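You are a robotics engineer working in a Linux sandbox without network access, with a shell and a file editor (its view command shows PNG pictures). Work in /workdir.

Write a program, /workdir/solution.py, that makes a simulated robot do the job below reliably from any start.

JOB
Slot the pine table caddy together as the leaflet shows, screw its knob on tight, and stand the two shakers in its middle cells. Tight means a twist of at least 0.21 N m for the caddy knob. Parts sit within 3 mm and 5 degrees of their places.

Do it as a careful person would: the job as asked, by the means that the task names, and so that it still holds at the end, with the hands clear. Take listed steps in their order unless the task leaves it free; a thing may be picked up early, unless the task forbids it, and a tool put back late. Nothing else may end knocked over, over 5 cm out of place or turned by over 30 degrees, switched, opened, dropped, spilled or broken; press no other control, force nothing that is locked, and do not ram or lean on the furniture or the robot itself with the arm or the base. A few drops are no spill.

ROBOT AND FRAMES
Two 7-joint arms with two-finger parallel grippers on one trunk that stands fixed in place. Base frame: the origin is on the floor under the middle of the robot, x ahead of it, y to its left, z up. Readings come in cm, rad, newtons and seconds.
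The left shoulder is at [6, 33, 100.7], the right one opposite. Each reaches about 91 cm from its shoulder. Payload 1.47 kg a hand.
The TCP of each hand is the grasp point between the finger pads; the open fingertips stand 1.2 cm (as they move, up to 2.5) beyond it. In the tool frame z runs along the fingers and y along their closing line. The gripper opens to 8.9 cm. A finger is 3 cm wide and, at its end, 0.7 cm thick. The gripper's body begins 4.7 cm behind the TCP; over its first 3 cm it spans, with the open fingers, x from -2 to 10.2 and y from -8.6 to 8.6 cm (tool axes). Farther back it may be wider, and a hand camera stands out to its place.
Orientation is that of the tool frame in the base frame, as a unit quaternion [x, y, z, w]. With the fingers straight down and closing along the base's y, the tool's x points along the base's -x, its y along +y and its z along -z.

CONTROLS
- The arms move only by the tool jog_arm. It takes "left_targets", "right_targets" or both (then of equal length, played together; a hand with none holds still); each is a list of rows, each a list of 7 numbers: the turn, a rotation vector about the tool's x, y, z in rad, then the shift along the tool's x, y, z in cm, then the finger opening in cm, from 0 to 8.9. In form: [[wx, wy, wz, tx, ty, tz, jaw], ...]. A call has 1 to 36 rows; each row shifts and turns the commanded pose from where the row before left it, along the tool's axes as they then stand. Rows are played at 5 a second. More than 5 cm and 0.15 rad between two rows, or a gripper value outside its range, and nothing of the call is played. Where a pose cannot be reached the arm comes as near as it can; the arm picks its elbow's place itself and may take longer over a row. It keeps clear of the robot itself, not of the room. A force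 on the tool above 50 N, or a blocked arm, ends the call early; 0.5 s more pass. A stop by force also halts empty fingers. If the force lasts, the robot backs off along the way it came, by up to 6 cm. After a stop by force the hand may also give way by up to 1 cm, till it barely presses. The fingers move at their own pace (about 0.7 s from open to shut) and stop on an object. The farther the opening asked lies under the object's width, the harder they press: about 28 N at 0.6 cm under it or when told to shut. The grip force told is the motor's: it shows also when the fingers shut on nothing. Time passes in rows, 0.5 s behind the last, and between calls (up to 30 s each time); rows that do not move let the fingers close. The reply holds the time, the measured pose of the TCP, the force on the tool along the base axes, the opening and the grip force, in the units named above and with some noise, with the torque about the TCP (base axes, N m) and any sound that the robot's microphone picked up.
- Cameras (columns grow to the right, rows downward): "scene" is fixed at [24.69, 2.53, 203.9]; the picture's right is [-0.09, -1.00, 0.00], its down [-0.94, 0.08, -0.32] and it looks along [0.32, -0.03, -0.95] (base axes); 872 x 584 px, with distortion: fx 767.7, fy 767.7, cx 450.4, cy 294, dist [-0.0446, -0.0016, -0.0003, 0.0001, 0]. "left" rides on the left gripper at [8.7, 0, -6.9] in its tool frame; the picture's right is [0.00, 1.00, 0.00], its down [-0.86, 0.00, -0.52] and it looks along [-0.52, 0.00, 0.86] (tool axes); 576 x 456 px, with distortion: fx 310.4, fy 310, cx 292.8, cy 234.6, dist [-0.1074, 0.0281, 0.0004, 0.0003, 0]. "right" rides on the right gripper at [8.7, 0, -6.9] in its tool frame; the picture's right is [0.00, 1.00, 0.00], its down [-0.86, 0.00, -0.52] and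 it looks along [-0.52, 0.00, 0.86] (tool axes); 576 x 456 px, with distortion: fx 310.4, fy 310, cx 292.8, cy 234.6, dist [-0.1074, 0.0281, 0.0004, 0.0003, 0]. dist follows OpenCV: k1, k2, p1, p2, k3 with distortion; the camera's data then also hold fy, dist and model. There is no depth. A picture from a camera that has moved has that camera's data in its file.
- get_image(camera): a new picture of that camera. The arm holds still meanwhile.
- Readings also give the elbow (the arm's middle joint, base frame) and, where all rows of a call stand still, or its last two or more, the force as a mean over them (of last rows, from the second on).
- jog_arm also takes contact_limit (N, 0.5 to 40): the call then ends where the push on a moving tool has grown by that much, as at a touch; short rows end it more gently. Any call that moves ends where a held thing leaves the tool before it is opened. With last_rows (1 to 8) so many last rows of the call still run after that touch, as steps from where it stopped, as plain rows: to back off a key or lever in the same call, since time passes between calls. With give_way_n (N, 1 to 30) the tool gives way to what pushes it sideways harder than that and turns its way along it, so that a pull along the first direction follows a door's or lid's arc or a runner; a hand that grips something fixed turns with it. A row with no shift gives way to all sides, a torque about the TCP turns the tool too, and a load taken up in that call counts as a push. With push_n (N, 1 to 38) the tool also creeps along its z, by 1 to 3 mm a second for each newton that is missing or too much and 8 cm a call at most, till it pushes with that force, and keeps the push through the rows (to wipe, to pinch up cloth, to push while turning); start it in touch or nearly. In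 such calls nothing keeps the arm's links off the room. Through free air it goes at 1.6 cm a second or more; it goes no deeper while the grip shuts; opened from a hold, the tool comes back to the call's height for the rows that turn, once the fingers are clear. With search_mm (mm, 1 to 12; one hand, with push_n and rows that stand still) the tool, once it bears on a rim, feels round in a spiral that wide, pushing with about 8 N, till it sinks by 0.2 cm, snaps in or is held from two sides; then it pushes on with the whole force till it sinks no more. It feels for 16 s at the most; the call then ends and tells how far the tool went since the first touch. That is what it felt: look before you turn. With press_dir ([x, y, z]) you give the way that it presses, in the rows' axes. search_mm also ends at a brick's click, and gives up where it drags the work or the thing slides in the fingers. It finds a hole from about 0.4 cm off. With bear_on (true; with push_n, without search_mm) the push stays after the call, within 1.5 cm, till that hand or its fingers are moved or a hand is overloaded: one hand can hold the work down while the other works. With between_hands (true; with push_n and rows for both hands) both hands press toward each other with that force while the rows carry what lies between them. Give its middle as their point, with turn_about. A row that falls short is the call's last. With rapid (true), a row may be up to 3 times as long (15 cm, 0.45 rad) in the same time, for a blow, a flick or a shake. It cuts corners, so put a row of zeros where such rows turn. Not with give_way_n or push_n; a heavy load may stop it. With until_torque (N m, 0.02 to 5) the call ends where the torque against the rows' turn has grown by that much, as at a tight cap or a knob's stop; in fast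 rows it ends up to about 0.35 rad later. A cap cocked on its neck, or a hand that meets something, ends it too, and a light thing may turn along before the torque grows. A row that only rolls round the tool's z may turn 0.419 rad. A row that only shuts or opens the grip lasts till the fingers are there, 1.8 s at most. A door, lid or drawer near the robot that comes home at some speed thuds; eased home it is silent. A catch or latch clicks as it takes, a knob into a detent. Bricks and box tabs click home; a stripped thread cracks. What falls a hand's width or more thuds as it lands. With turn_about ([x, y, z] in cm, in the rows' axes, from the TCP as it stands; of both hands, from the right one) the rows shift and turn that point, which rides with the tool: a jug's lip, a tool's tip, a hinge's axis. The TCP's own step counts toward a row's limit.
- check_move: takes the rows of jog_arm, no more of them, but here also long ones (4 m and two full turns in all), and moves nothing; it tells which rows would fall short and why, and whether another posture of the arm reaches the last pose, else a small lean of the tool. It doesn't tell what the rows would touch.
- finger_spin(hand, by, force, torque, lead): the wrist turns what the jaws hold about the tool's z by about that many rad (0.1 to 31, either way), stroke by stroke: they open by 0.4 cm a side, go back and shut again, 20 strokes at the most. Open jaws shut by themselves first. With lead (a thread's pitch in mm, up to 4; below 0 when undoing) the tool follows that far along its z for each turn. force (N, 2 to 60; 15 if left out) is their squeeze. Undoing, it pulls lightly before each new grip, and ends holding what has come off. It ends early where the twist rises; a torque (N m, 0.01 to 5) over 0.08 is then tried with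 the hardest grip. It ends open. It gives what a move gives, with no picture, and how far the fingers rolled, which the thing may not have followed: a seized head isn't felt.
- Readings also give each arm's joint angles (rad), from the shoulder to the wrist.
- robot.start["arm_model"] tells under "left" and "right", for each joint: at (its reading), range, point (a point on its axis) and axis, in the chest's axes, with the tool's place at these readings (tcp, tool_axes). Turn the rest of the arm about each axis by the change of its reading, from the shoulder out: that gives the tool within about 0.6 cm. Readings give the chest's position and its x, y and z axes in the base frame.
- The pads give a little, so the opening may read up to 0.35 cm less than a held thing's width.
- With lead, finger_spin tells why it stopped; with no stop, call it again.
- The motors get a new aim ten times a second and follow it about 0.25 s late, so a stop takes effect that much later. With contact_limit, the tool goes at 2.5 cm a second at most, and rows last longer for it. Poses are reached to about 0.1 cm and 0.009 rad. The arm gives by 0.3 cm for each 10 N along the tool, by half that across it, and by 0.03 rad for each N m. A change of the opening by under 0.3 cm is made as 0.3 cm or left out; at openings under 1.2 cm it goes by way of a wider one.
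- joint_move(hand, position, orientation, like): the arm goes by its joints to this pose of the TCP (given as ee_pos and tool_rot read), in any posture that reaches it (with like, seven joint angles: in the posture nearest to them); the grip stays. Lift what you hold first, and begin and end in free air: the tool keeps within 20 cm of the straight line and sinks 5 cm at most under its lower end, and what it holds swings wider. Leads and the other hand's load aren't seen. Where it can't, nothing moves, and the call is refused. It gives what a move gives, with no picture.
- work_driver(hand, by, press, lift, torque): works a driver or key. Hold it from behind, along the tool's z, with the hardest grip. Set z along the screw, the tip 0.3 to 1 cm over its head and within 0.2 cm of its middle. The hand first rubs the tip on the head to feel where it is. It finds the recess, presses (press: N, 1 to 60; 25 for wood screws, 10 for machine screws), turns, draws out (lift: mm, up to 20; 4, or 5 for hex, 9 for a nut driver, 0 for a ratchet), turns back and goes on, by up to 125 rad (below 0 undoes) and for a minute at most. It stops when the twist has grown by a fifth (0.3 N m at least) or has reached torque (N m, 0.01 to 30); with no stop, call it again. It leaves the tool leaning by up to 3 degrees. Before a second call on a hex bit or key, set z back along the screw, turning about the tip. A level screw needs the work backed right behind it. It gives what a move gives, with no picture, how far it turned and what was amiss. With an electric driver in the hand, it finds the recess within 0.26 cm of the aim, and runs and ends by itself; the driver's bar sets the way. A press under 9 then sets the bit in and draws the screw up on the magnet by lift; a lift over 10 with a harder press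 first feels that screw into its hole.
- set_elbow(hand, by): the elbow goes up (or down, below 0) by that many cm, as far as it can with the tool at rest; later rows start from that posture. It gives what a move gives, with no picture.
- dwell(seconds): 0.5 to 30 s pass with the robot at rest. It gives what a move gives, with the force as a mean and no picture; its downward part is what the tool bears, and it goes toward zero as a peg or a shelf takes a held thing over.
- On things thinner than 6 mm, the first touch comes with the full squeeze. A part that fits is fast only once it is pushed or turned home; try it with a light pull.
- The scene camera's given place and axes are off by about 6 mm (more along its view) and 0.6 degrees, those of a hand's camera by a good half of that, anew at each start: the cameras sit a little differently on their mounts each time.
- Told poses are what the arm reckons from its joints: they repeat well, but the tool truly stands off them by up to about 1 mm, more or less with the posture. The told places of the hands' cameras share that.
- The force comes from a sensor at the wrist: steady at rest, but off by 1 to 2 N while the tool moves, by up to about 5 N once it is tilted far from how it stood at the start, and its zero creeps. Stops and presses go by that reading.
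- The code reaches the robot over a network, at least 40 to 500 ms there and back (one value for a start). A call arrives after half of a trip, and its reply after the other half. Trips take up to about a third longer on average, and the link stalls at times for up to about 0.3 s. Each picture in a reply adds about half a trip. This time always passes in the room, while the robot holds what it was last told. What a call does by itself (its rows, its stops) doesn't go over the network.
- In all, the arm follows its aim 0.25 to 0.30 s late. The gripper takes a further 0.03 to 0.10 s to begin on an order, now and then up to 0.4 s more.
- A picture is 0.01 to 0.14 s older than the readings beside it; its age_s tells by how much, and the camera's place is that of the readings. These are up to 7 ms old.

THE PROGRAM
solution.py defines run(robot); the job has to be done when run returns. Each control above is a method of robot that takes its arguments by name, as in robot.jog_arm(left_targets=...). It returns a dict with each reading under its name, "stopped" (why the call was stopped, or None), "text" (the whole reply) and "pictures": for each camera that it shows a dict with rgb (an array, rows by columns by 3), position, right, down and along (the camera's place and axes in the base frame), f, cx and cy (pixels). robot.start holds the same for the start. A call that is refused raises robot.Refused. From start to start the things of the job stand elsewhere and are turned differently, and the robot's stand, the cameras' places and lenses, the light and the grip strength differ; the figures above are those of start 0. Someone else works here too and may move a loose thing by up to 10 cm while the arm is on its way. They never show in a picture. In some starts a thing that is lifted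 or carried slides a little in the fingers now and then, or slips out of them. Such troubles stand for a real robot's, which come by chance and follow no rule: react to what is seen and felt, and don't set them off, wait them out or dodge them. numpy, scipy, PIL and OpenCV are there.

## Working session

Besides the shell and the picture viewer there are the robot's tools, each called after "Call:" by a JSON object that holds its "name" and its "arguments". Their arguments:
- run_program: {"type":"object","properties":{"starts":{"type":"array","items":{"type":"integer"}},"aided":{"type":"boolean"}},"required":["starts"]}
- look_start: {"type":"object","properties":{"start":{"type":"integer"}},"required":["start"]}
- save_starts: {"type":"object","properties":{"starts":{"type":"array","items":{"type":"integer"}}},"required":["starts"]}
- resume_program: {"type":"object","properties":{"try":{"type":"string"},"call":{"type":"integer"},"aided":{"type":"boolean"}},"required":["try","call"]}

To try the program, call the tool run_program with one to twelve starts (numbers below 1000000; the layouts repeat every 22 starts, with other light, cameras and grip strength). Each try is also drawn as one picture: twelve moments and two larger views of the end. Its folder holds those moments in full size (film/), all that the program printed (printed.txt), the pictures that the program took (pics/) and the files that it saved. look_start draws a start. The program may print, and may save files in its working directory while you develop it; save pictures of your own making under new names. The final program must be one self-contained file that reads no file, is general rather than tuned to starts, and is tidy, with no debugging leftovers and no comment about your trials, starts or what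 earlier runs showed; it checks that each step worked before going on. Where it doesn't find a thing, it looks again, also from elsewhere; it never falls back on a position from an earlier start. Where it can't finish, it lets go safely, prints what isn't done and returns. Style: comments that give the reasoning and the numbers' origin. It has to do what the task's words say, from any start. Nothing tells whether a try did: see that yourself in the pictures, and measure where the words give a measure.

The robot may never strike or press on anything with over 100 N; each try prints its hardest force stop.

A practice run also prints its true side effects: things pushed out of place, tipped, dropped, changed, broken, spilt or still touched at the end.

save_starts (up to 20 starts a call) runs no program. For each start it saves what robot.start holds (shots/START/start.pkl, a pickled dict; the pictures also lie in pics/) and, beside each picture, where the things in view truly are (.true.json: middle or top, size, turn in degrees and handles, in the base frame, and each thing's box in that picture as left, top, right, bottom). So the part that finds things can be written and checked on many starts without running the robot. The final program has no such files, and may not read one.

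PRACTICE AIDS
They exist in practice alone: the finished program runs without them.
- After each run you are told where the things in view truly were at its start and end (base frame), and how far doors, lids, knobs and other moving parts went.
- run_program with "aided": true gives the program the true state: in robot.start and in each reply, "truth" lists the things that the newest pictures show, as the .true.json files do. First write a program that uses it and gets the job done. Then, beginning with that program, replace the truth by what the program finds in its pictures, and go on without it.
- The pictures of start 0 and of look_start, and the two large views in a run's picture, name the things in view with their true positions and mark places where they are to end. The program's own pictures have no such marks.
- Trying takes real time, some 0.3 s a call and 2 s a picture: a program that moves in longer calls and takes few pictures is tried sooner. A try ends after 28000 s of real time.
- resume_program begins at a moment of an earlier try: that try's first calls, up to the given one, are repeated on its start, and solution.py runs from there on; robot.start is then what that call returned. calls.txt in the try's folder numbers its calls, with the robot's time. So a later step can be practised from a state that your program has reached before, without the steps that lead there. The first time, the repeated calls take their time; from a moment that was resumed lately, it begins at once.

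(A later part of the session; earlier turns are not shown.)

```bash
cd /workdir && sed -n 1,330p src/70_handling.py
```

```text
# ---------------------------------------------------------------- taking and placing

SLIDE = vec(0.4, 0.03, 0.4, 0.5 * DEG, 5 * DEG, 0.5 * DEG)  # of a thing between the pads
ROLL = vec(0, 0, 0, 2 * DEG, 0, 2 * DEG)                    # a thick thing may also roll there
OTHER_ARM = vec(0.25, 0.25, 0.25, 0.004, 0.004, 0.004)      # how far the two arms disagree
HAND_OVER = 8.0                                             # its cost, beside those of grips

# A way to hold a thing: tool pose, the point between the pads, its width there, the opening,
# and the side from which the hand comes.
Grip = collections.namedtuple("Grip", "pose point width opening cost away", defaults=[EZ])
# A pose for a thing, with the height over it from which it has to go straight down.
Goal = collections.namedtuple("Goal", "pose entry cost")


def upright_grips(body):
    """From above: a shaker by its cap, the knob by its bulb, the floor by its post."""
    # The pads reach 2.4 cm beyond the TCP. Only the tips take a cap, so that the palm stays
    # above the knob when the shaker stands in its cell.
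    tcp, height, width, tilts = {
        "knob": (6.1, 5.8, 3.1, (0, 10, 20, 30)),
        "caddy floor": (7.4, 6.5, 0.6, (10, 20, 30, 40)),
    }.get(body.name, (SHAKER_HEIGHT + 0.3, 8.5, 3.5, (0, 8, 16, 24, 32)))
    point = body.world().out(EZ * height)
    for yaw, tilt, room in itertools.product(range(0, 360, 15), tilts, (2.4, 1.2)):
        R = tool_axes(yaw * DEG, tilt * DEG)
        yield Grip(Frame(point - (tcp - height) * R[:, 2], R), point, width, width + room, 0.6 / room)


def lying_grips(body):
    """Across a lying knob or shaker, near its top; the tips reach just past its axis. Where it
    has fallen against something, also farther along. Places are (height, cost)."""
    places = ([(5.8, 0), (2.9, 4), (0.9, 5)] if body.shapes is KNOB else [(6.0, 0), (8.3, 3), (3.5, 3), (1.5, 4)])
    pose = body.world()
    # Banking lifts one finger over the cutting board's rim; a steep thing allows any bank.
    banks = (-14, 14) + (-60, -40, 40, 60, 90) * int(abs(pose.R[2, 2]) > 0.6)
    for (height, extra), side, (skew, bank), tilt, back, shift, room in itertools.product(
            places, (0, 180), [(0, 0), (-12, 0), (12, 0), *((0, bank) for bank in banks)],
            (-30, -20, -10, 0, 15, 30), (1.3, 1.8), (0, -0.7, 0.7), (2.2, 1.2)):
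        R = rot(pose.R[:, 2] * bank * DEG) @ tool_axes(heading(pose.R[:, 2]) + (side + skew) * DEG, tilt * DEG)
        point = pose.out(EZ * height)
        width = 2 * body.shapes[0].radius(height + vec(-1.3, 0, 1.3)).max()    # over a finger's breadth
        cost = extra + 0.6 / room + 0.06 * min(abs(skew + bank), 14) + 0.7 * abs(shift) + 1.5 * (back - 1.3)
        yield Grip(Frame(point - R @ vec(shift, 0, back), R), point, width, width + room, cost)


def top_grips(board):
    """By the faces, over the middle of the upper edge, with the camera looking along it.
    A shallow grip is for a board that another has fallen against."""
    pose, (_, half, height) = board.world(), board.high
    for side, tilt, x, depth in itertools.product((0, 180), range(10, 41, 5), (0, -1, -2.5, -4), (0.6, -1.1)):
        along = pose.R @ spin(side * DEG)
        tool = Frame(pose.t + along @ vec(x, 0, height - depth), along @ tool_axes(0, tilt * DEG))
        cost = 0.01 * abs(tilt - 25) - 0.2 * x + 4 * (depth < 0)
        yield Grip(tool, tool.out((1.5 - depth / 2) * EZ), 2 * half, 2 * half + 2.4, cost,
                   -tool.R[:, 2] if board.tipped else EZ)


def rim_grips(board):
    """By the faces, anywhere round the rim."""
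    length, half, height = board.high
    for turn, side in itertools.product((0, 90, 180, 270), (0, 180)):
        rim = board.world() @ Frame(board.pivot, rot(EY * turn * DEG) @ spin(side * DEG))
        span, out = (height / 2, length) if turn % 180 else (length, height / 2)
        for x, tilt, depth, room in itertools.product(
                np.linspace(2.2 - span, span - 2.2, int(span) // 2 * 2 - 1), (-30, -10, 10, 30, 50),
                (0.5, -0.7), (2.4, 1.2)):
            tool = rim @ Frame((x, 0, out - depth), tool_axes(0, tilt * DEG))
            cost = 1.5 + 0.1 * abs(x) + 0.01 * abs(tilt - 10) - 0.5 * depth + 0.6 / room
            yield Grip(tool, tool.out(1.5 * EZ), 2 * half, 2 * half + room, cost, -tool.R[:, 2])


def flat_grips(board):
    """Across a board that lies on a face, from edge to edge; the tips reach nearly through."""
    pose, (length, half, height) = board.world(), board.high
    face = pose.R @ rot(-EX * np.sign(pose.R[2, 1]) * np.pi / 2)     # its z is the upper face's
    places = [0] + [s * x for x in (3.4, 6.8, 10.2, length - 0.5) for s in (-1, 1) if x < length]
    for x, side, tilt, bank, reach, room in itertools.product(
            places, (0, 180), (0, -12, 12, -25, 25), (0, -12, 12, -24, 24), (0.7, -0.15, -0.35), (2.2, 1.1)):
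        low = TAB * (board.shapes is SIDE_RAIL and abs(x) != 6.8)
        width, depth = height - low, 2 * half + reach
        R = face @ rot(EX * bank * DEG) @ tool_axes(side * DEG, tilt * DEG)
        # Aslant, one finger has to go deeper for the other to catch, and a corner leads.
        depth += width / 2 * abs(np.sin(bank * DEG)) - 1.5 * abs(np.sin(tilt * DEG))
        tips = pose.out((x, 0, low + width / 2)) + (half - depth) * face[:, 2]
        cost = (0.6 / (2 * half + reach) + 0.05 * abs(tilt) + 0.1 * abs(bank) + 0.6 / room
                + 0.3 * abs(abs(x) - 6.8))      # out of the middle, which the other hand will take
        yield Grip(Frame(tips - fingertip(width) * R[:, 2], R), tips - 0.3 * R[:, 2], width,
                   min(width + room, OPEN), cost, -R[:, 2])


def grips(body):
    """The ways to take a thing that leave it room in front of the palm."""
    if body.shapes is FLOOR:
        return list(upright_grips(body))
    if is_turned(body):
        ways = upright_grips(body) if stands(body) else lying_grips(body)
    else:
        ways = [*top_grips(body), *rim_grips(body), *flat_grips(body)] if body.tipped else top_grips(body)
    return [g for g in ways if (body.distance(g.pose.out(PALM[:, :3])) - PALM[:, 3]).min() > 0.2]


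def carried(grip, move):
    """The grip, moved along with what it is on."""
    away = grip.away if grip.away is EZ else move.R @ grip.away
    return grip._replace(pose=move @ grip.pose, point=move.out(grip.point), away=away)


def over_top(pose, body):
    """The tool's pose raised till the fingertips can pass over the body."""
    tips = (pose.carry(hand_balls(1.0)) @ vec(0, 0, 1, -1)).min()
    return pose.moved(EZ * (body.top() + SAFE + 0.4 - tips))


def before(grip, body):
    """Where the hand stands before it comes in for a grip."""
    return over_top(grip.pose, body) if grip.away is EZ else grip.pose.moved(5.5 * grip.away)


def fingertips_on(point, yaw, tilt):
    """The tool pose at which the shut fingertips touch a level face at this point."""
    R = tool_axes(yaw, tilt)
    return Frame(point - fingertip(0) * R[:, 2] + 1.5 * np.sin(tilt) * EZ, R)


def turns(pose, count):
    """The pose turned about the vertical through its origin, in equal steps."""
    return [Frame(pose.t, spin(2 * np.pi * k / count) @ pose.R, pose.parent) for k in range(count)]


class Handling(Crew):

    def __init__(self, robot):
        super().__init__(robot)
        self.shunned = []       # tool poses at which a grip has failed

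    def crowding(self, arm, pose, gaps, ignore, away=EZ):
        """How tight it is round a hand that comes in to this pose; infinite if too tight."""
        poses = [pose.moved(away * back) for back in (0, 2, 4)]
        if away is not EZ:
            poses += [pose.moved(5.5 * away + rise * EZ) for rise in (0, 3, 6)]
        room = self.scene.clearance(np.vstack([arm.balls(*poses, gap=gap) for gap in gaps]), ignore)
        return np.inf if room < 0.08 else 0.5 / (min(room, 2) + 0.2)

    def best_goal(self, arm, body, in_hand, width, goals, limit=np.inf):
        """The goal that suits an arm holding the body in this way, as (cost, goal)."""
        back, best = in_hand.inverse(), (limit, None)
        poses = [goal.pose.world() @ back for goal in goals]
        costs = (arm.strain(poses, [goal.entry + 1 for goal in goals]) + [goal.cost for goal in goals]
                 + self.whim(len(goals)))
        for i in np.argsort(costs)[:30]:
            if costs[i] + 0.2 >= best[0]:
                break
            cost = costs[i] + self.crowding(arm, poses[i], (width, width + 1.2), self.scene.family(body))
            if cost < best[0]:
                best = cost, goals[i]
        return best

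    def onward(self, arm, body, grip, goals, limit=np.inf):
        """The cost of bringing the body to a goal with this grip; infinite if over the limit."""
        in_hand = grip.pose.inverse() @ body.world()
        cost, goal = self.best_goal(arm, body, in_hand, grip.width, goals, limit)
        if not goal:
            return np.inf
        # If the arm can't follow the way there, it has to swing the load high up.
        way = arm.path(grip.pose, goal.pose.world().moved(EZ * goal.entry) @ in_hand.inverse())
        return cost + 4 * (arm.follow(arm.posture(grip.pose), way) is None)

    def plan(self, body, goals):
        """The arm and grip that suit both the thing's place and one of the goals, or None."""
        choices, options = grips(body), []
        hands = np.array([g.pose.carry(hand_balls(round(g.width, 1))) for g in choices])
        room = self.scene.room(hands[..., :3].reshape(-1, 3), [body]) - hands[..., 3].ravel()
        choices = list(itertools.compress(choices, room.reshape(len(hands), -1).min(1) > 0))
        failed = [sum(np.all(np.less(g.pose.apart(p), (2.5, 20 * DEG))) for p in self.shunned) for g in choices]
        for arm in self.arms * bool(choices):
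            costs = arm.strain([g.pose for g in choices], 3) + self.whim(len(choices))
            options += [(g.cost + 3 * f + cost, arm, g) for g, f, cost in zip(choices, failed, costs)]
        limit, best = 30.0, None
        for cost, arm, grip in sorted(options, key=lambda option: option[0]):
            if cost + 0.4 >= limit:
                break
            cost += self.crowding(arm, grip.pose, (grip.width, grip.opening), [body], grip.away)
            if cost < limit and body.parent is None:    # it has to show when the hand is over it
                eye, points = before(grip, body).out(CAMERA), body.world().out(body.balls[::2, :3])
                cost += 5 * np.any([b.hides(eye, points) for b in self.scene.besides([body])], 0).mean() ** 2
            if cost + 0.2 < limit:
                cost += min(self.onward(arm, body, grip, goals, limit - cost - 0.1),
                            HAND_OVER if body.tipped and body in self.scene.boards else np.inf)
                if cost < limit:
                    limit, best = cost, (arm, grip)
        return best

    def take(self, body, goals):
        """Pick a thing up in a way that suits the goals. Returns the arm, or None if none does."""
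        for _ in range(7):
            for arm in self.arms:
                if arm.held is body:
                    return arm
            if self.doubtful:
                self.take_stock()
            choice = self.plan(body, goals())
            if not choice:
                return None
            arm, grip = choice
            if arm is not self.worker:
                self.withdraw(arm.other)
                self.worker = arm
            # Look once more with the fingers just clear of it: someone may have moved it meanwhile.
            believed = body.world()
            self.travel(arm, arm.leaned(before(grip, body)), OPEN if grip.away is EZ else grip.opening)
            view = self.look(arm)
            if self.scene.floor in self.doubtful:
                raise Trouble("the caddy floor has been moved")
            if not self.sees(body, [view], 0.5 if body.tipped else 1.0):
                self.shunned.append(grip.pose)
                if body.parent is None:
                    self.scene.forget(body)
                self.take_stock()
                continue
            self.doubtful.discard(body)
            if not self.doubtful and np.all(np.less(body.world().apart(believed), (0.8, 8 * DEG))):
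                grip = carried(grip, body.world() @ believed.inverse())
                if self.close_on(arm, grip):
                    arm.hold(body, grip.point)
                    self.scene.missed.pop(body, None)
                    arm.go(arm.leaned(arm.tool.moved(2.5 * EZ)), pace=1.5)
        raise Trouble(f"the {body.name} couldn't be taken")

    def close_on(self, arm, grip):
        """Come in round a thing and shut the fingers; says whether they have it."""
        hover = grip.pose.moved(grip.away * ((arm.tool.t - grip.pose.t) @ grip.away))
        arm.jaw = grip.opening
        arm.go(arm.path(arm.tool.world(), arm.leaned(hover)))
        arm.move(arm.path(hover, grip.pose), pace=0.5, contact_limit=6)
        if arm.at(grip.pose, 0.3, 2 * DEG):
            arm.set_jaw(0)
            if -0.4 < arm.gap - grip.width < 0.3 and arm.gap > 0.3:
                return True
            arm.jaw = grip.opening
        arm.move(arm.path(arm.tool.world(), hover))
        self.shunned.append(grip.pose)
        return False

    def plan_drag(self, board):
        """How to draw a board into the open and nearer, as (arm, tool pose, shift)."""
        scene, pose, options = self.scene, board.world(), []
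        if min(rack.distance(pose.out(board.balls[:, :3])).min() for rack in (scene.long_rack, scene.short_rack)) < 0.3:
            raise Trouble(f"the {board.name} is out of reach, and its rack would slide along with it")
        rim = pose.out(board.balls[:, :3]) + 0.4 * EZ       # raised off what it rests on
        rim = rim[scene.room(rim, [board]) > 0]
        tools = [fingertips_on(board.middle() + x * pose.R[:, 0] + board.high[1] * EZ, yaw * DEG, tilt * DEG)
                 for x in (0, -4, 4) for yaw in range(0, 360, 45) for tilt in (0, 15, 30, 45)]
        for length, turn in itertools.product((5, 2.5), range(0, 360, 15)):
            shift = length * spin(turn * DEG) @ EX
            way = rim + np.linspace(0, 1, 16)[:, None, None] * shift
            grazes = (scene.room(way.reshape(-1, 3), [board]) < -0.05).reshape(16, -1).any(0).sum()
            if grazes < 6 and (scene.mat.into(board.middle() + shift)[0] > -13 or shift[0] > -1):
                room = np.minimum(scene.room(way[-1], [board, scene.mat]), 3)
                gain = room.min() + 5 * room.mean() - 0.4 * shift[0] - 0.5 * grazes - self.whim()
                for arm in self.arms:
                    costs = arm.strain(tools, 4) + arm.strain([tool.moved(shift) for tool in tools], 4)
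                    options += [(cost - gain, arm, tool, shift) for cost, tool in zip(costs, tools) if cost < np.inf]
        for _, arm, tool, shift in sorted(options, key=lambda option: option[0]):
            if all(self.crowding(arm, tool.moved(share * shift), [0], [board]) < 1.5 for share in (0, 0.5, 1)):
                return arm, tool, shift
        raise Trouble(f"the {board.name} is out of reach")

    def drag(self, board):
        """Move a board that can't be taken as it lies: the pads hold on it better than the table does."""
        arm, tool, shift = self.plan_drag(board)
        self.withdraw(arm.other)
        self.travel(arm, arm.leaned(over_top(tool, board)), 0)
        arm.feel(tool.moved(-1.5 * EZ), 5, 0.3, 2)
        start = arm.tool.world()
        arm.move(arm.path(start, start.moved(shift)), pace=0.6, push_n=7)
        board.put(board.world().moved(shift))
        self.let_go_of_all()
        self.lose(board)
        self.take_stock()

    def plan_meeting(self, giver, goals):
        """Where the other hand can take over the held board, as (giver's pose, taker's grip).
        It takes it so that it can go on to a goal; failing that, by an end, to hand it back."""
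        scene, taker, board = self.scene, giver.other, giver.held
        offers, giving = [], giver.tool.carry(hand_balls(round(giver.gap + 1, 1)))
        for grip in grips(board):
            if grip.width < grip.opening - 2 < 2:
                room = between(giving, grip.pose.carry(hand_balls(round(grip.opening, 1))))
                in_hand = grip.pose.inverse() @ board.world()
                if room > 1:
                    cost, _ = self.best_goal(taker, board, in_hand, grip.width, goals)
                    in_way = max(9 - norm(in_hand.out(board.high * EZ)), 0)
                    offers.append((grip.cost + 4 / min(room, 4) + min(cost, HAND_OVER + 2 + in_way),
                                   carried(grip, giver.tool.inverse())))
        # The board is tried in all attitudes, over the cutting board's near half, above the caddy.
        places = [scene.mat.out((x, 0, z)) * [1, 0, 1] + y * EY
                  for x in (-12, -5) for y in (-8, 0, 8, 16) for z in (17, 23)]
        attitudes = [spin(yaw * DEG) @ rot(EY * pitch * DEG) @ rot(EX * roll * DEG) for yaw, pitch, roll
                     in itertools.product(range(0, 360, 30), (0, -25, 25, -55, 55), range(0, 360, 30))]
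        poses = stack([Frame(p - R @ board.pivot, R) @ giver.in_hand().inverse()
                       for p in places for R in attitudes])
        strains = giver.strain(poses) + 0.05 * (poses.t[:, 2] - scene.top())
        easy = np.argsort(strains)[:1500]
        poses, strains, options = Frame(poses.t[easy], poses.R[easy]), strains[easy], []
        for cost, grip in sorted(offers, key=lambda offer: offer[0])[:120]:
            costs = cost + strains + self.whim(len(easy)) + np.maximum(
                *(taker.strain(poses @ grip.pose.moved(back * grip.away)) for back in (0, 8)))
            options += [(costs[i], Frame(poses.t[i], poses.R[i]), grip) for i in np.argsort(costs)[:8]]
        for cost, pose, grip in sorted(options, key=lambda option: option[0]):
            if cost == np.inf:
                break
            taking = pose @ grip.pose
            ready = taking @ Frame(-8 * EZ)
            giving = giver.swept(pose, pose @ Frame(-6 * EZ))
            coming = taker.balls(*(ready.moved(rise * EZ) for rise in (0, 4, 8, 12)), gap=grip.opening)
            if (scene.clearance(np.vstack([giving, coming, taker.balls(taking)]), [board]) > SAFE + 0.5
                    and between(coming, giver.swept(pose)) > APART + 0.3
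                    and between(giver.balls(pose)[-4:], taker.balls(taking)) > APART
                    and between(giver.balls(pose), taker.balls(taking)[-4:]) > APART):
                return pose, grip
        raise Trouble(f"there is no way to pass the {board.name} to the other hand")

    def hand_over(self, giver, goals):
        """Pass the held board to the other hand; returns that arm."""
        taker, board = giver.other, giver.held
        self.withdraw(taker)
        self.withdraw(giver)
        self.sight_held(giver, [giver.look()])
```

```bash
cd /workdir && sed -n 331,600p src/70_handling.py
```

```text
        board.tipped = True
        pose, grip = self.plan_meeting(giver, goals)
        grip = carried(grip, giver.in_hand().inverse())
        self.travel(giver, pose)
        self.travel(taker, (board.world() @ grip.pose) @ Frame(-8 * EZ), grip.opening)
        # The taker goes by its own camera, since the two arms don't quite agree.
        seen = new_board(board.name, board.shapes)
        seen.put(board.world())
        seen.tipped = True
        self.scene.known.remove(board)
        shown = self.sees(seen, [taker.look()], 0.7)
        self.scene.known.append(board)
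        grip = carried(grip, seen.world())
        if not shown or not self.close_on(taker, grip):
            raise Trouble(f"the {taker.side} hand didn't get hold of the {board.name}")
        giver.let_go().put(seen.world())
        taker.hold(board, grip.point)
        giver.jaw = min(round(giver.gap + 2, 1), OPEN)
        giver.move(giver.path(giver.tool.world(), giver.tool @ Frame(-6 * EZ)), pace=1.5)
        self.withdraw(giver)
        self.worker = taker
        return taker

    def choose(self, arm, goals):
        """The best of the goals for the thing as it now sits in the fingers."""
        _, goal = self.best_goal(arm, arm.held, arm.in_hand(), arm.gap, goals)
        if not goal:
            raise Trouble(f"the {arm.held.name} can't be brought to its place as it is held")
        return goal

    def sight_held(self, arm, views):
        """Find how the held thing sits in the fingers: it can slide and swing between the pads."""
        scene, body, pinch = self.scene, arm.held, arm.pinch
        others, results = scene.besides([body]), []
        if body is scene.floor:     # it hangs level, but turns about its round post
            for _ in range(2):
                sweep(views, [body], others, body, {2: (0.6, 0.15), 5: (8 * DEG, 0.5 * DEG)}, 30)
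            scene.adjust(views, [body], {body: vec(0.15, 0.15, 0.3, DEG, DEG, 5 * DEG)})
            return scene.scores[body][0]
        before = Frame(pinch.t, pinch.R)
        for slant in (0, -12, 12, -24, 24):
            pinch.t, pinch.R = before.t.copy(), before.R @ rot(EY * slant * DEG)
            if arm.gap > 4.2:       # a board held by its edges may have squared itself to the pads
                sweep(views, [body], others, pinch, {2: (0.6, 0.2), 3: (14 * DEG, DEG)}, 24)
            sweep(views, [body], others, pinch, {0: (1, 0.125), 2: (1, 0.125), 4: (6 * DEG, DEG)}, 24)
            scene.adjust(views, [body], {pinch: SLIDE + ROLL * (arm.gap > 1.5)})
            results.append((scene.scores[body][0], pinch.t, pinch.R))
            if results[-1][0] > 0.55:
                break
        score, pinch.t, pinch.R = max(results, key=lambda result: result[0])
        if score < 0.8 * SHOWN:
            pinch.t, pinch.R = before.t, before.R
        return score

    def release(self, arm):
        """Open the fingers as far as there is room, and rise clear of the thing."""
        body = arm.let_go()
        for room in (2.4, 1.8, 1.2):
            arm.jaw = round(arm.gap + room, 1)
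            if self.scene.clearance(arm.balls(gap=arm.jaw), [body]) > 0.4:
                break
        start = arm.tool.world()
        arm.move(arm.path(start, over_top(start, body)), pace=1.5)
        arm.set_jaw(OPEN)

    def let_go_of_all(self):
        """Open the hands that carry nothing, and lift them clear."""
        for arm in sorted(self.arms, key=lambda a: -a.tool.t[2]):
            if not arm.held and arm.jaw != OPEN:
                arm.jaw = max(arm.jaw, round(min(arm.gap + 1.5, OPEN), 1))
                arm.move(arm.path(arm.tool.world(), arm.tool.moved(5.5 * EZ)), pace=2)
                arm.set_jaw(OPEN)

    def set_down(self, body, goals):
        """Carry a thing to one of some places on the table; says whether any could be reached."""
        arm = self.take(body, goals)
        if not arm:
            return False
        goal = self.choose(arm, goals())

        def over(rise):
            return goal.pose.moved(EZ * rise) @ arm.in_hand().inverse()

        self.travel(arm, arm.leaned(over(2)))
        self.sight_held(arm, [self.look(arm)])
        arm.go(arm.leaned(over(1.7)))
        # The table is felt for, as the thing may have slid in the fingers unseen.
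        if arm.feel(over(-1), 4, 0.4, 1.3) > 1.8:
            raise Trouble(f"the {body.name} met something above the table")
        self.release(arm)
        if stands(body):
            body.put(Frame(np.r_[body.t[:2], goal.pose.t[2]], swing(body.R[:, 2], EZ) @ body.R))
        if not self.sees(body, [self.look(arm)]):
            self.lose(body)
            self.take_stock()
        self.doubtful.discard(body)
        return True

    # -- fitting parts into the caddy

    def post_watcher(self, arm, goal):
        """Have the free hand watch from the side, where the working hand's camera is blind."""
        watcher, body, seat = arm.other, arm.held, goal.pose.world()
        target = seat.t + EZ * (goal.entry + 1)
        lowest = seat @ arm.in_hand().inverse()
        avoid = np.vstack([arm.swept(), arm.swept(lowest, lowest.moved(EZ * (goal.entry + 5)), gap=OPEN)])
        hand = Body("hand", hand_shapes(round(arm.gap, 1)), lowest.t + EZ * (goal.entry + 0.5), lowest.R)
        foot = seat.out(body.balls[np.argsort(body.balls[:, 2])[:len(body.balls) // 3], :3] * [1, 1, 0.5])
        # The own camera looks along a board; for a round thing, toward the hand's far side.
        blind = unit((target - hand.out(CAMERA)) * [1, 1, 0]) if is_turned(body) else seat.R[:, 0]

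        def merit(eye):
            end_on = abs(unit((target - eye) * [1, 1, 0]) @ blind)
            return 1 - 0.5 * hand.hides(eye, foot + EZ * (goal.entry + 0.5)).mean() - max(end_on - 0.7, 0)

        cost, pose = self.vantage(watcher, target, (45, 35, 55, 27), 25, avoid, merit)
        # A hand that already has a good view stays where it is.
        camera = watcher.tool @ Frame(CAMERA, rot(-EY * CAMERA_TILT))
        up, aside, ahead = camera.into(target)
        if (ahead < 35 and abs(aside) < 0.4 * ahead and -0.2 < up / ahead < 0.45 and watcher.jaw == OPEN
                and merit(camera.t) > 0.8 and self.is_free(watcher, watcher.tool, avoid)):
            return
        self.travel(watcher, pose or watcher.rest, OPEN)

    def sight_caddy(self, arm):
        """Locate the caddy with both cameras, in this arm's reckoning; returns the views."""
        scene = self.scene
        views = own, side = self.look(arm), self.look(arm.other)
        caddy = scene.family(scene.floor)
        if not self.sees(scene.floor, [own], 0.7) and not self.sees(scene.floor, views):
            raise Trouble("the caddy isn't where it was")
        sweep([side], caddy, scene.known, side.slack, {0: (0.8, 0.1), 1: (0.8, 0.1), 2: (0.4, 0.4)}, 20)
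        scene.adjust(views, caddy, {scene.floor: UPRIGHT, side.slack: OTHER_ARM})
        return views

    def line_up(self, arm, pose):
        """Look and correct till the held thing hangs at a pose given in the floor's axes."""
        scene, body = self.scene, arm.held

        def miss():
            ends = np.array([body.low, body.high]) * [1, 0, 1]
            return np.abs((body.world().out(ends) - pose.world().out(ends)) * [1, 1, 0.3]).max()

        for _ in range(4):
            views = self.sight_caddy(arm)
            if self.sight_held(arm, views) < 0.8 * SHOWN:
                raise Trouble(f"the {body.name} doesn't show in the fingers")
            scene.adjust(views, [*scene.family(scene.floor), body], {
                scene.floor: UPRIGHT, views[1].slack: OTHER_ARM, arm.pinch: SLIDE + ROLL * (arm.gap > 1.5)})
            near = miss() < 0.2 and arm.at(pose.world() @ arm.in_hand().inverse(), 0.5)
            for _ in range(2 if near else 1):
                if miss() > 0.05:       # the joints have 0.75 mm of play each way
                    arm.go(arm.leaned(pose.world() @ arm.in_hand().inverse()), pace=1.5)
            if near:
                return

    def fit_in(self, body, goals, aside=0.0):
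        """Lower a part into its place in the caddy; says whether any place could be reached.

        aside: how far outward it keeps till the last centimetre.
        """
        if self.is_in(body, goals):
            return True
        arm = self.take(body, lambda: goals)
        if not arm:
            return False
        for _ in range(3 * (body in self.scene.boards)):
            if self.best_goal(arm, body, arm.in_hand(), arm.gap, goals, 20)[1]:
                break
            arm = self.hand_over(arm, goals)
        goal = self.choose(arm, goals)
        seat = goal.pose
        out = unit(seat.t * [1, 1, 0]) * aside

        def over(rise, shift=out):
            return Frame(seat.t + EZ * rise + shift, seat.R, seat.parent)

        def tool(rise, shift=out):
            return over(rise, shift).world() @ arm.in_hand().inverse()

        def lower(rise, shift, force=5):
            arm.feel(tool(rise, shift), force, 0.4 if goal.entry > 2 and force < 10 else 0.2, 0.5)
            return body.world().t[2] - seat.world().t[2]

        self.travel(arm, arm.leaned(tool(goal.entry + 2.2, 4 * out)))
        self.post_watcher(arm, goal)
        for attempt in range(3):
            self.line_up(arm, over(goal.entry + 0.5))
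            if aside and lower(0.7, out) < 0.9:
                arm.go(tool(0.7, 0))
            shift = np.zeros(3)
            high = lower(-0.3, shift)
            # The post fits to within 1 mm. A part that stands on the rim is tried a bit to each side.
            for turn in range(0, 360, 60) if not aside else ():
                if abs(high - goal.entry) < 0.4:
                    shift = spin((turn + 30 * attempt) * DEG) @ EX * (0.13 + 0.04 * attempt)
                    for _ in range(2):
                        arm.move(tool(goal.entry + 0.5, shift))
                    high = lower(-0.3, shift)
            if 0.2 < high < goal.entry - 0.3 and not aside:     # it has gone in, but rubs
                high = lower(-0.3, shift, 12)
            if high < 0.35:
                self.release(arm)
                body.put(seat.world())
                if not self.verify(arm, body, seat):
                    raise Trouble(f"the {body.name} doesn't sit in its place")
                return True
            start = arm.tool.world()
            arm.go(arm.path(start, start.moved(EZ * (goal.entry + 1 - high))), pace=1.5)
        raise Trouble(f"the {body.name} stops {high:.1f} cm above its place")

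    def is_in(self, body, goals):
        """Whether an earlier try, or a fall, has left the part in its place, as a fresh look shows."""
        pose = body.world()
        seat = min((goal.pose for goal in goals), key=lambda seat: seat.world().apart(pose)[1])
        near = norm(seat.world().t - pose.t) < 1.3 and lean(body) < 10 * DEG
        if not near or any(arm.held is body for arm in self.arms):
            return False
        arm = self.look_at(body.middle(), (25, 35, 15), 21)
        return bool(arm) and self.verify(arm, body, seat)

    def offset(self, body, seat, views):
        """Measure how far a part is off its seat: (sideways, in height, slant); infinite if unseen."""
        scene = self.scene
        # The post leaves the knob only its height, and a shaker has nothing to be stuck on.
        side, rise = 0.1 if body is scene.knob else 0.5, 0.1 if body in scene.shakers else 1.2
        sweep(views, [body], scene.known, body, {0: (side, 0.1), 1: (side, 0.1), 2: (rise, 0.1)}, 24)
        scene.adjust(views, [body], {body: np.r_[side / 2, side / 2, rise / 3, vec(6, 6, 2) * side * DEG]})
        if scene.judge([body], views) < 0.8 * SHOWN:
            return [np.inf] * 3
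        ends = [body.pivot + s * EX * body.high * (not is_turned(body)) for s in (-1, 1)]
        shift = body.out(ends) - seat.out(ends)
        return norm(shift[:, :2], axis=1).max(), shift[:, 2].max(), angle_between(body.R[:, 2], seat.R[:, 2])

    def verify(self, arm, body, seat):
        """Check in pictures that a part sits in its place, pressing a board home that stands proud."""
        scene = self.scene
        # 3 mm and 5 degrees are allowed. A board that is down is held nearer than that by its
        # joints, so for boards the height decides. The knob is drawn down by its thread.
        limits = ((0.45, 0.2, 7 * DEG) if body in scene.boards else
                  (0.27, 0.27, 4.5 * DEG) if body in scene.shakers else (0.3, 0.6, 5 * DEG))
        body.put(body.world(), scene.floor)
        for _ in range(3):
            body.home, body.play, body.tipped = Frame(seat.t, seat.R), JOINT_PLAY * (1 + 2 * is_turned(body)), False
            offset = self.offset(body, seat, self.sight_caddy(arm))
            if np.all(np.less(offset, limits)):
                return True
            if is_turned(body) or offset[0] == np.inf or not self.press(arm, body):
                break
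        body.put(body.world())
        body.home, body.tipped = None, body in scene.boards
        return False

    def press(self, arm, board):
        """Press on a board's higher end with the shut fingers; says whether that could be done."""
        pose, (length, _, height) = board.world(), board.high
        end = np.sign(pose.R[2, 0]) * (5 if abs(pose.R[2, 0]) > 0.5 * DEG else 1.8)
        point, options = pose.out((end, 0, height)), []
        for side, tilt in itertools.product((90, 270), (0, 10, 20)):    # the tips lie across it
            tool = fingertips_on(point, heading(pose.R[:, 0]) + side * DEG, tilt * DEG)
            options.append((arm.strain([tool], 3)[0] + 0.03 * tilt + self.crowding(arm, tool, [0], [board]), tool))
        cost, tool = min(options, key=lambda option: option[0])
        if cost == np.inf:
            return False
        self.travel(arm, tool.moved(2.5 * EZ), 0)
        arm.feel(tool.moved(-2 * EZ), 12, 0.3, 2)
        arm.move(tool.moved(4 * EZ))
        arm.set_jaw(OPEN)
        return True
```

```bash
cd /workdir && cat src/80_job.py
```

```text
# ---------------------------------------------------------------- the job

ON_POST = 0.9       # how far the knob slides onto the post before the thread begins
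PITCH = 0.1         # of that thread
TIGHT = 0.3         # N m: well over the 0.21 asked for, and under the 0.44 at which the pads slip
CELL_AT = 3.55      # a middle cell's centre, half way between middle rail and side rail
CADDY = [block(-12, 12, -8.5, 8.5, 0, 8.6)]


class Job(Handling):

    def __init__(self, robot):
        super().__init__(robot)
        self.site = None        # the room that the caddy will take up
        self.laid_at = None     # where its floor was laid

    # -- making room

    def choose_site(self):
        """Where on the cutting board the caddy is built: across the robot, between the racks,
        and near enough for the far rail, the last cross board and the far cell."""
        scene, (left, right) = self.scene, self.arms
        loose = [scene.knob, *scene.shakers]
        options = []
        for x, y in itertools.product(np.arange(-7.4, 4), np.arange(-12, 12.1, 0.5)):
            site = Body("site", CADDY, scene.mat.out((x, y, 0)), scene.mat.R @ spin(np.pi / 2))
            if scene.clearance(site.carry(site.balls), [scene.mat, *scene.family(scene.floor), *loose]) < 1.5:
                continue
            rail = Frame(site.out((0, -RAIL_AT, 8)), site.R @ tool_axes(np.pi, 30 * DEG))
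            cross = Frame(site.out((10.2, 0, 13)), site.R @ tool_axes(-np.pi / 2, 35 * DEG))
            cell = Frame(site.out((0, -CELL_AT, 19.5)), tool_axes(0))
            spare = min(left.spare(rail), right.spare(cross), max(a.spare(cell) for a in self.arms))
            crowd = sum(self.in_the_way(b, site) for b in loose)
            options.append((min(spare, 1.5) + 0.1 * spare - 0.5 * crowd, site))
        if not options:
            raise Trouble("there is no room to build the caddy")
        self.site = max(options, key=lambda option: option[0])[1]

    @staticmethod
    def in_the_way(body, site, room=2.8):
        """Whether a loose thing is too near the caddy for the hands to work on either."""
        balls = body.world().carry(body.balls)
        return (site.distance(balls[:, :3]) - balls[:, 3]).min() < room

    def spots(self, body, arms):
        """Free places on the cutting board or beside it, from where one of the arms can go on."""
        scene, options = self.scene, []
        ignore = [scene.mat, body]
        for x, y in itertools.product(np.arange(-13.5, 12, 1.5), np.arange(-49.5, 50, 1.5)):
            if 33.5 < abs(y) < 40:      # not on the cutting board's rim
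                continue
            point = scene.mat.out((x, y, 0))
            point[2] = scene.support(point)
            # The knob is laid pointing away, so it can't roll toward the table's edge.
            pose = lying(body, 0).moved(point) if body is scene.knob else Frame(point)
            if body is scene.knob and x < -11.5:
                continue
            body_balls = pose.carry(body.balls)
            room = min(scene.clearance(body_balls, ignore),
                       (self.site.distance(body_balls[:, :3]) - body_balls[:, 3]).min() - 2)
            spare = max(arm.spare(Frame(point + 13 * EZ, tool_axes(0))) for arm in arms)
            if room > 1.2:
                # Near the table's edges, what slipped or toppled could roll off.
                edge = (0.3 * max(-10 - x, 0) + 0.1 * max(abs(y) - 33, 0)) * (1 + 2 * (body is scene.knob))
                cost = 0.6 * (4 - min(room, 4)) + 0.8 * (1.5 - min(spare, 1.5)) + edge
                options.append((cost + 0.01 * norm(point - self.site.t), pose))
        goals = []
        for cost, pose in sorted(options, key=lambda option: option[0]):
            if all(norm(pose.t - goal.pose.t) > 2.9 for goal in goals) and len(goals) < 120:
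                goals += [Goal(p, 1, cost) for p in ([pose] if body is scene.knob else turns(pose, 18))]
        return goals

    def put_aside(self, body, arms=None):
        if not self.set_down(body, lambda: self.spots(body, arms or self.arms)):
            raise Trouble(f"there is no way to put the {body.name} aside")

    def make_room(self, body, room=1.5):
        """Put aside what would hinder the work on a body: what a hand still holds, what is at
        the caddy, and a standing shaker that the body has fallen against."""
        scene = self.scene
        fallen = not body.parent and (body.tipped or not stands(body))
        for other in sorted((*scene.shakers, scene.knob), key=lambda b: (not b.parent, not stands(b))):
            if other is body or other.home or any(arm.held is body for arm in self.arms):
                continue
            balls = body.world().carry(body.balls)
            against = fallen and stands(other) and (other.distance(balls[:, :3]) - balls[:, 3]).min() < 1.2
            if other.parent or against or self.in_the_way(other, self.site, room):
                self.put_aside(other, None if other is scene.knob else self.cell_arms())
                self.doubtful.update([body] * int(against))

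    def cell_arms(self):
        """The arm that reaches straight down into the far cell best, as a list."""
        cell = Frame(self.site.out((0, -CELL_AT, 19.5)), tool_axes(0))
        return [max(self.arms, key=lambda arm: arm.spare(cell))]

    def place_floor(self):
        floor = self.scene.floor
        self.choose_site()
        # A bare floor is the same turned by half; its axes are then taken as those of the site.
        sites = turns(self.site, 1 if self.scene.family(floor)[1:] else 2)
        for _ in range(4):
            self.make_room(floor, 2.8)
            for site in sites:
                if not floor.parent and np.all(np.less(floor.apart(site), (0.8, 4 * DEG))):
                    floor.put(floor @ site.inverse() @ self.site)
                    self.site.put(floor.world(), floor)
                    self.laid_at = floor.world()
                    return
            if not self.set_down(floor, lambda: [Goal(site, 1, 0) for site in sites]):
                raise Trouble("the caddy floor is out of reach")
        raise Trouble("the caddy floor doesn't stay in its place")

    def keep_floor(self):
        """Bring the floor back if it has been moved, since the far cell is at the end of the
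        arms' reach. Once cross boards are in, the fingers can't get at the post."""
        floor = self.scene.floor
        moved = floor.parent or np.any(np.greater(floor.world().apart(self.laid_at), (2, 8 * DEG)))
        if moved and len(self.scene.family(floor)) <= 3:
            self.place_floor()

    # -- the leaflet's steps; seats are in the floor's axes (x to the left, y toward the robot)

    def place_board(self, boards, places, yaw, entry):
        """Slot one of some like boards in at one of the free places, at the first if it can be."""
        scene = self.scene
        if not any(arm.held in boards for arm in self.arms):
            self.keep_floor()
        used = [b for b in boards if b.parent is scene.floor]
        places = [p for p in places if all(norm(b.t - p) > 3 for b in used)]
        goals = [Goal(seat, entry, 5 * k) for k, place in enumerate(places[:2])
                 for seat in turns(Frame(place, spin(yaw), scene.floor), 2)]
        # One in a hand comes first, then one that has fallen, then the one nearest in its rack.
        boards = sorted((b for b in boards if b not in used), key=lambda b: (bool(b.home), b.parent is None))
        for _ in range(3):
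            for board in boards:
                self.make_room(board)
                if self.fit_in(board, goals):
                    # Another may have leaned on this one.
                    return self.doubtful.update(b for b in boards if b.parent is None)
                if board.tipped and self.in_the_way(board, self.site, 0.5):
                    break
            if boards[0].tipped:
                self.drag(boards[0])
        raise Trouble(f"the {boards[0].name} is out of reach")

    def place_side_rail(self):
        """The far one first; the tabs go 1 cm into the floor."""
        self.place_board(self.scene.side_rails, [(0, y, FLOOR_THICK - TAB) for y in (-RAIL_AT, RAIL_AT)], 0, TAB)

    def place_cross_board(self, k):
        """It meets the side rails 4.6 cm above the floor."""
        self.place_board(self.scene.cross_boards, [(-CROSS_AT[k], 0, FLOOR_THICK)], np.pi / 2, 4.6)

    def place_middle_rail(self):
        self.place_board([self.scene.middle_rail], [(0, 0, FLOOR_THICK)], 0, POST_TOP - FLOOR_THICK)

    def bring(self, body, goals, arms, **options):
        """Fit a loose thing in; if no arm can do that in one go, by way of a place between."""
        for _ in range(3):
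            self.make_room(body)
            if self.fit_in(body, goals, **options):
                return
            self.put_aside(body, arms)
        raise Trouble(f"the {body.name} is out of reach")

    def place_knob(self):
        seat = Frame(EZ * (POST_TOP - ON_POST), parent=self.scene.floor)
        self.bring(self.scene.knob, [Goal(p, ON_POST, 0) for p in turns(seat, 24)], self.arms)

    def place_shaker(self, k):
        """The far cell first, for the shaker that is nearer to the arm that can reach it."""
        scene, arms = self.scene, self.cell_arms() if k == 0 else self.arms
        free = [b for b in scene.shakers if not b.home]
        seat = Frame((0, (-CELL_AT, CELL_AT)[k], FLOOR_THICK), parent=scene.floor)
        # One that is in a hand, or was left on the caddy, comes first.
        body = min(free, key=lambda b: (b.parent is None, not self.in_the_way(b, self.site),
                                        not stands(b), norm(b.middle() - arms[0].shoulder)))
        if not stands(body) and body.parent is None:
            self.make_room(body)
            self.put_aside(body, arms)
        # In the cell's middle the glass would graze the knob's bulb on its way down.
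        self.bring(body, [Goal(p, 7.2, 0) for p in turns(seat, 36)], arms, aside=0.45)

    # -- screwing the knob on

    def holds(self, arm):
        """Grips on an arm's own side that keep the caddy from turning: the end of the outer cross
        board that sticks out toward the robot, or the end of the middle rail."""
        floor, s = self.scene.floor.world(), arm.sign
        for tilt in (45, 55, 70):
            for place, yaw, width, cost in (((10.2 * s, 10.0, 6.8), -90, 0.8, 0),
                                            ((9.6 * s, 0, 9.3), 90 + 90 * s, 1.4, 0.5)):
                pose = floor @ Frame(place, tool_axes(yaw * DEG, tilt * DEG))
                yield Grip(pose, pose.t, width, width + 2.0, cost)

    def plan_screwing(self):
        """The turning arm, the other arm's grip, and the first and last yaw of a stroke."""
        scene, options = self.scene, []
        top = scene.knob.world().out(6.1 * EZ)
        arm = max(self.arms, key=lambda a: a.spare(Frame(top, tool_axes(0))))
        yaws = arm.azimuth(top) + np.arange(130, -131, -13) * DEG
        hands = [arm.balls(Frame(top, tool_axes(yaw)), gap=4.5) for yaw in yaws]
        for grip in self.holds(arm.other):
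            cost = (grip.cost + arm.other.strain([grip.pose], 4)[0] + self.crowding(
                arm.other, grip.pose, (grip.width, grip.opening), scene.family(scene.floor)))
            holder = arm.other.balls(grip.pose, gap=grip.width)
            free = [between(hand, holder) > APART for hand in hands]
            runs = [list(run) for ok, run in itertools.groupby(range(len(yaws)), free.__getitem__) if ok]
            run = max(runs, key=len, default=[])
            if len(run) > 8:
                options.append((cost - 0.1 * len(run), grip, yaws[run[0]], yaws[run[-1]]))
        cost, *choice = min(options, key=lambda option: option[0], default=[np.inf])
        if cost == np.inf:
            raise Trouble("there is no way to hold the caddy while its knob is turned")
        return arm, *choice

    def hold_caddy(self, arm, grip):
        floor = self.scene.floor
        own = floor.world().inverse() @ grip.pose
        self.travel(arm, grip.pose.moved(6 * EZ), OPEN)
        if not self.sees(floor, [arm.look()]):
            raise Trouble("the caddy isn't where it was")
        pose = floor.world() @ own
        arm.jaw = grip.opening
        arm.go(pose.moved(5 * EZ))
        if arm.feel(pose, 6, 0.5, 0.2) > 0.3:
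            raise Trouble("the holding hand met the caddy too soon")
        arm.set_jaw(0)
        if abs(arm.gap - grip.width) > 0.3:
            raise Trouble("the holding hand didn't get hold of the caddy")

    def stroke(self, arm, start, angle, step, **options):
        """Grip the knob, turn it by an angle, let go and turn back; returns (turned, stopped)."""
        arm.set_jaw(0)
        if not 2.6 < arm.gap < 3.4:
            self.lose(self.scene.knob)
            raise Trouble("the knob isn't between the fingers")
        count, before = int(np.ceil(abs(angle) / step)), arm.twist(arm.tool)
        row = vec(0, 0, 1, 0, 0, PITCH / (2 * np.pi)) * angle / count
        stopped = arm.play([row] * count, **options)
        turned = before - arm.twist(arm.tool)
        arm.set_jaw(4.5)
        back = arm.twist(arm.tool) - arm.twist(start)
        count = int(np.ceil(abs(back) / 0.38)) or 1
        arm.play([vec(0, 0, back / count, 0, 0, 0)] * count + [np.zeros(6)])
        # The hand may have given way; put it over the post again, at the height it has come to.
        start = Frame(np.r_[start.t[:2], arm.tool.t[2]], start.R)
        if not arm.at(start, 0.08, DEG):
            arm.go(start)
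        return turned, "torque" in stopped

    def tighten_knob(self):
        scene, knob = self.scene, self.scene.knob
        if not knob.home:
            self.place_knob()
        arm, grip, first, last = self.plan_screwing()
        self.withdraw(arm)
        self.hold_caddy(arm.other, grip)
        height = 6.1 + knob.t[2]
        self.travel(arm, arm.leaned(Frame(scene.floor.out(EZ * (height + 5)), tool_axes(first))), OPEN)
        if not self.sees(scene.floor, [arm.look()]):
            raise Trouble("the caddy isn't where it was")
        start = Frame(scene.floor.out(EZ * height), tool_axes(first))
        arm.jaw = 5.0
        arm.go(arm.path(arm.tool.world(), start.moved(3 * EZ)))
        if arm.feel(start, 6, 0.5, 0.2) > 0.3:
            raise Trouble("the turning hand met the knob too soon")
        # The thread is six turns long. A push sets it in; quick strokes end as the twist rises.
        total, stopped = self.stroke(arm, start, first - last, 0.3, push_n=5)
        while not stopped and total < 10 * 2 * np.pi:
            turned, stopped = self.stroke(arm, start, first - last, 0.36, until_torque=0.2)
            total += max(turned, 0.5)
        # The reading at rest relaxes, so tight means: a fresh grip meets that twist again at once.
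        tight = False
        for _ in range(6 if stopped else 0):
            turned, stopped = self.stroke(arm, start, 1.5, 0.1, until_torque=TIGHT)
            tight = stopped and turned < 0.4
            if tight:
                break
        self.let_go_of_all()
        seat = Frame(EZ * (FLOOR_THICK + scene.middle_rail.high[2]), parent=scene.floor)
        knob.put(seat.world(), scene.floor)
        if not tight:
            raise Trouble("the knob doesn't get tight")
        if not self.verify(arm, knob, seat):
            raise Trouble("the knob doesn't sit on the middle rail")

    # -- the whole

    def steps(self):
        partial = functools.partial
        return [("find the parts", self.survey),
                ("lay the caddy floor ready", self.place_floor),
                *[(f"slot in side rail {k + 1}", self.place_side_rail) for k in range(2)],
                *[(f"slot in cross board {k + 1}", partial(self.place_cross_board, k)) for k in range(4)],
                ("slot in the middle rail", self.place_middle_rail),
                ("put the knob on the post", self.place_knob),
                ("screw the knob tight", self.tighten_knob),
                *[(f"stand shaker {k + 1} in its cell", partial(self.place_shaker, k)) for k in range(2)]]

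    def attempt(self, name, step):
        """Do a step; after trouble, get clear, take stock and try again."""
        self.failures, self.shunned = 0, []
        for count in range(7):
            try:
                if count and step != self.survey:
                    self.let_go_of_all()
                    self.take_stock()
                step()
                return True
            except Dropped as slip:
                self.lose(slip.body)
                print(f"{name}: {slip}")
            except Trouble as trouble:
                self.failures += 1
                print(f"{name}: {trouble}")
        return False

    def finish(self):
        """Put back what is still held, and take the hands away."""
        for arm in self.arms:
            with contextlib.suppress(Trouble):
                if arm.held:
                    self.travel(arm, arm.leaned(arm.taken_at.moved(3.5 * EZ)))
                    arm.feel(arm.over_source(self.scene.top() - MAT_THICK - 0.5), 5, enough=0.8)
                    self.release(arm)
        with contextlib.suppress(Trouble):
            self.let_go_of_all()
            for arm in self.arms:
                self.withdraw(arm)


def run(robot):
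    job = Job(robot)
    steps = job.steps()
    while steps and job.attempt(*steps[0]):
        steps.pop(0)
    job.finish()
    print("Not done: " + "; ".join(name for name, _ in steps) if steps else "The caddy is done.")
```

```bash
cd /workdir && cat dev/drops.py dev/build.sh dev/wrap.py dev/inject.py dev/batch.sh; wc -l dev/mock.py dev/phys.py
```

```text
"""python dev/drops.py START steps=2,3 seeds=0,1,2 [v=1] [pics=1] [pdb=file]: forks the mock at each step and drops that step's part"""
import sys,io,traceback
exec(compile(open('/workdir/dev/mock.py').read().replace("if __name__=='__main__': main()",""),'mock','exec'),globals())
n=int(sys.argv[1]); loud={k:OPT.pop(k) for k in ('v','pics','loud') if k in OPT}; M=Mock(n); job=Job(M); want=[int(x.split(':')[0]) for x in OPT.get('cases',OPT.get('steps','2,3,4,5,6,7,8,9,11,12')).split(',')]
def child(k,seed,name,step):
    OPT.update(loud); OPT['slip']='all'; M.rng=np.random.default_rng(1000*n+100*k+seed); t0=M.t; c0=time.time(); buf=io.StringIO(); ho=[0]
    f=Job.hand_over
    def hand_over(s,*a): ho[0]+=1; return f(s,*a)
    Job.hand_over=hand_over
    if OPT.get('hook'): globals().update(seed=seed); exec(open(OPT["hook"]).read(),globals())
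    if loud.get('v'):
        tr=job.travel
        def travel(arm,goal,jaw=None): print('   travel',M.calls,arm.side,goal.t,'z',goal.R[:,2],arm.held and arm.held.name); tr(arm,goal,jaw)
        job.travel=travel
    with contextlib.redirect_stdout(sys.stdout if loud else buf):
        try: ok=job.attempt(name,step)
        except Exception: print(traceback.format_exc()[-400:]); ok=False
    L=[l.strip().replace(name+': ','') for l in buf.getvalue().split('\n') if l.strip() and not any(w in l for w in ('SLIP','slipped','seated','set down'))]
    print(f'{n} s{k} r{seed}','ok' if ok else 'FAIL','ho%d t%.0f cpu%.0f'%(ho[0],M.t-t0,time.time()-c0),' | '.join(dict.fromkeys(L)).replace('fell to mat ','').replace('axes up ','')[:330],flush=True)
for k,(name,step) in enumerate(job.steps()[:max(want)+1]):
    if k in want:
        for seed in ([int(c.split(':')[1]) for c in OPT['cases'].split(',') if int(c.split(':')[0])==k] if 'cases' in OPT else map(int,OPT.get('seeds','0,1').split(','))):
            sys.stdout.flush()
            if os.fork()==0: child(k,seed,name,step); os._exit(0)
            os.wait()
    if k<max(want):
        with contextlib.redirect_stdout(io.StringIO()): ok=job.attempt(name,step)
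        if not ok: print(n,'parent failed',name); break
#!/bin/bash
cd /workdir; cat src/*.py > solution.py; [ "$1" = final ] || cat dev/wrap.py >> solution.py; [ "$1" = inject ] && cat dev/inject.py >> solution.py; python -m py_compile solution.py && wc -l solution.py


# ---- DEV LOGGING
import pickle as _pk, traceback as _tb, time as _time, builtins as _bi
CAP=1300
class _Log:
    def __init__(s, robot):
        s.r=robot; s.start=robot.start; s.Refused=robot.Refused; s.L=[('start',{},s.pack(robot.start))]; s.f=open('trace.txt','w'); s.t=0
    def pack(s,d):
        d=dict(d); d['pictures']={k:dict(p,rgb=cv2.imencode('.png',np.asarray(p['rgb']))[1]) for k,p in (d.get('pictures') or {}).items()}; return d
    def note(s,*a): _bi.print(len(s.L)-1,'t%.0f'%s.t,*a,file=s.f,flush=True)
    def __getattr__(s,name):
        def call(**k):
            if s.t>CAP: raise SystemError('CAP')
            who='>'.join(f.name for f in _tb.extract_stack()[:-1] if f.name not in ('run','_run','attempt','call','play','<module>','<listcomp>') and 'solution' in f.filename)
            try: r=getattr(s.r,name)(**k)
            except s.Refused as e:
                s.L.append((name,k,str(e))); s.note(name,'REFUSED',e); raise
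            s.L.append((name,k,s.pack(r if name=='get_image' else dict(r,pictures=None)))); s.t=r.get('time',s.t)
            h=k.get('hand') or k.get('camera') or ('left' if 'left_targets' in k else 'right')
            if name=='get_image': s.note('pic',h[0],who); return r
            f=lambda v:' '.join('%.2f'%x for x in v)
            s.note(name[:3],h[0],who,{a:b for a,b in k.items() if a in('contact_limit','until_torque','push_n')} or '','p',f(r[h+'_ee_pos']),'g',r[h+'_finger_gap'],'F',f(r[h+'_wrist_force']),'Tz',r[h+'_torque'][2],'q',f(r[h+'_joint angles']),'STOP '+r['stopped'][:50] if r['stopped'] else '',*[l for l in r['text'].split('\n') if 'sound' in l.lower() or 'heard' in l.lower()])
            return r
        return call
_run=run
def run(robot):
    global print
    R=_Log(robot)
    def print(*a): _bi.print(len(R.L)-1,*a); R.note('PRINT',*a)
    att=Job.attempt
    def attempt(self,name,step):
        ok=att(self,name,step); R.note('==',name,ok); return ok
    Job.attempt=attempt
    try: _run(R)
    except Exception: _bi.print(_tb.format_exc()[-1500:])
    finally:
        _pk.dump(R.L,open('log.pkl','wb')); _bi.print('time',R.t,'calls',len(R.L))


# ---- DEV: injected drops
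_play=Arm.play; _hold=Arm.hold; _INJ={'steps':None,'k':0,'left':None}
_att0=Job.attempt
def _attempt(self,name,step):
    if _INJ['steps'] is None:
        rob=self.arms[0].robot; rng=_INJ['rng']=np.random.default_rng(int(np.asarray(rob.start['pictures']['scene']['rgb']).sum()))
        _INJ['steps']=[int(rng.integers(2,9))]*(rng.random()<PB)+[9]*(rng.random()<PK)+[int(rng.integers(11,13))]*(rng.random()<PS); print('INJECT',_INJ['steps'])
    _INJ['k']=[n for n,_ in self.steps()].index(name); return _att0(self,name,step)
Job.attempt=_attempt
def _hold2(self,body,point):
    _hold(self,body,point)
    if _INJ['k'] in _INJ['steps']: _INJ['steps'].remove(_INJ['k']); _INJ['left']=int(_INJ['rng'].integers(8,24))
Arm.hold=_hold2
def _play2(self,rows,**o):
    if self.held and _INJ['left'] is not None and not o:
        if len(rows)<=_INJ['left']: _INJ['left']-=len(rows)
        else:
            n=_INJ['left']; _INJ['left']=None
            R=[[*map(float,r),0.0 if i<n else min(self.gap+1.2,8.9)] for i,r in enumerate([*rows,np.zeros(6)][:n+2])]
            self.robot.jog_arm(**{self.side+'_targets':R}); self.robot.dwell(seconds=0.5)
            return self.call('jog_arm',**{self.side+'_targets':[[0.0]*7]*4})
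    return _play(self,rows,**o)
Arm.play=_play2
PB,PK,PS=0.7,0.5,0.3
#!/bin/bash
# dev/batch.sh TAG "starts" opts...   -> /tmp/mock/TAG_N.txt
t=$1; s=$2; shift 2; mkdir -p /tmp/mock; cd /workdir
echo $s | tr ' ' '\n' | xargs -P 2 -I{} sh -c "timeout 900 python dev/mock.py {} $* > /tmp/mock/${t}_{}.txt 2>&1"
for n in $s; do grep -v -E ' OK t|^   (seated|set down|travel|touch|joint_move)' /tmp/mock/${t}_$n.txt | cut -c1-200 | head -14; done
  210 dev/mock.py
   44 dev/phys.py
  254 total
```

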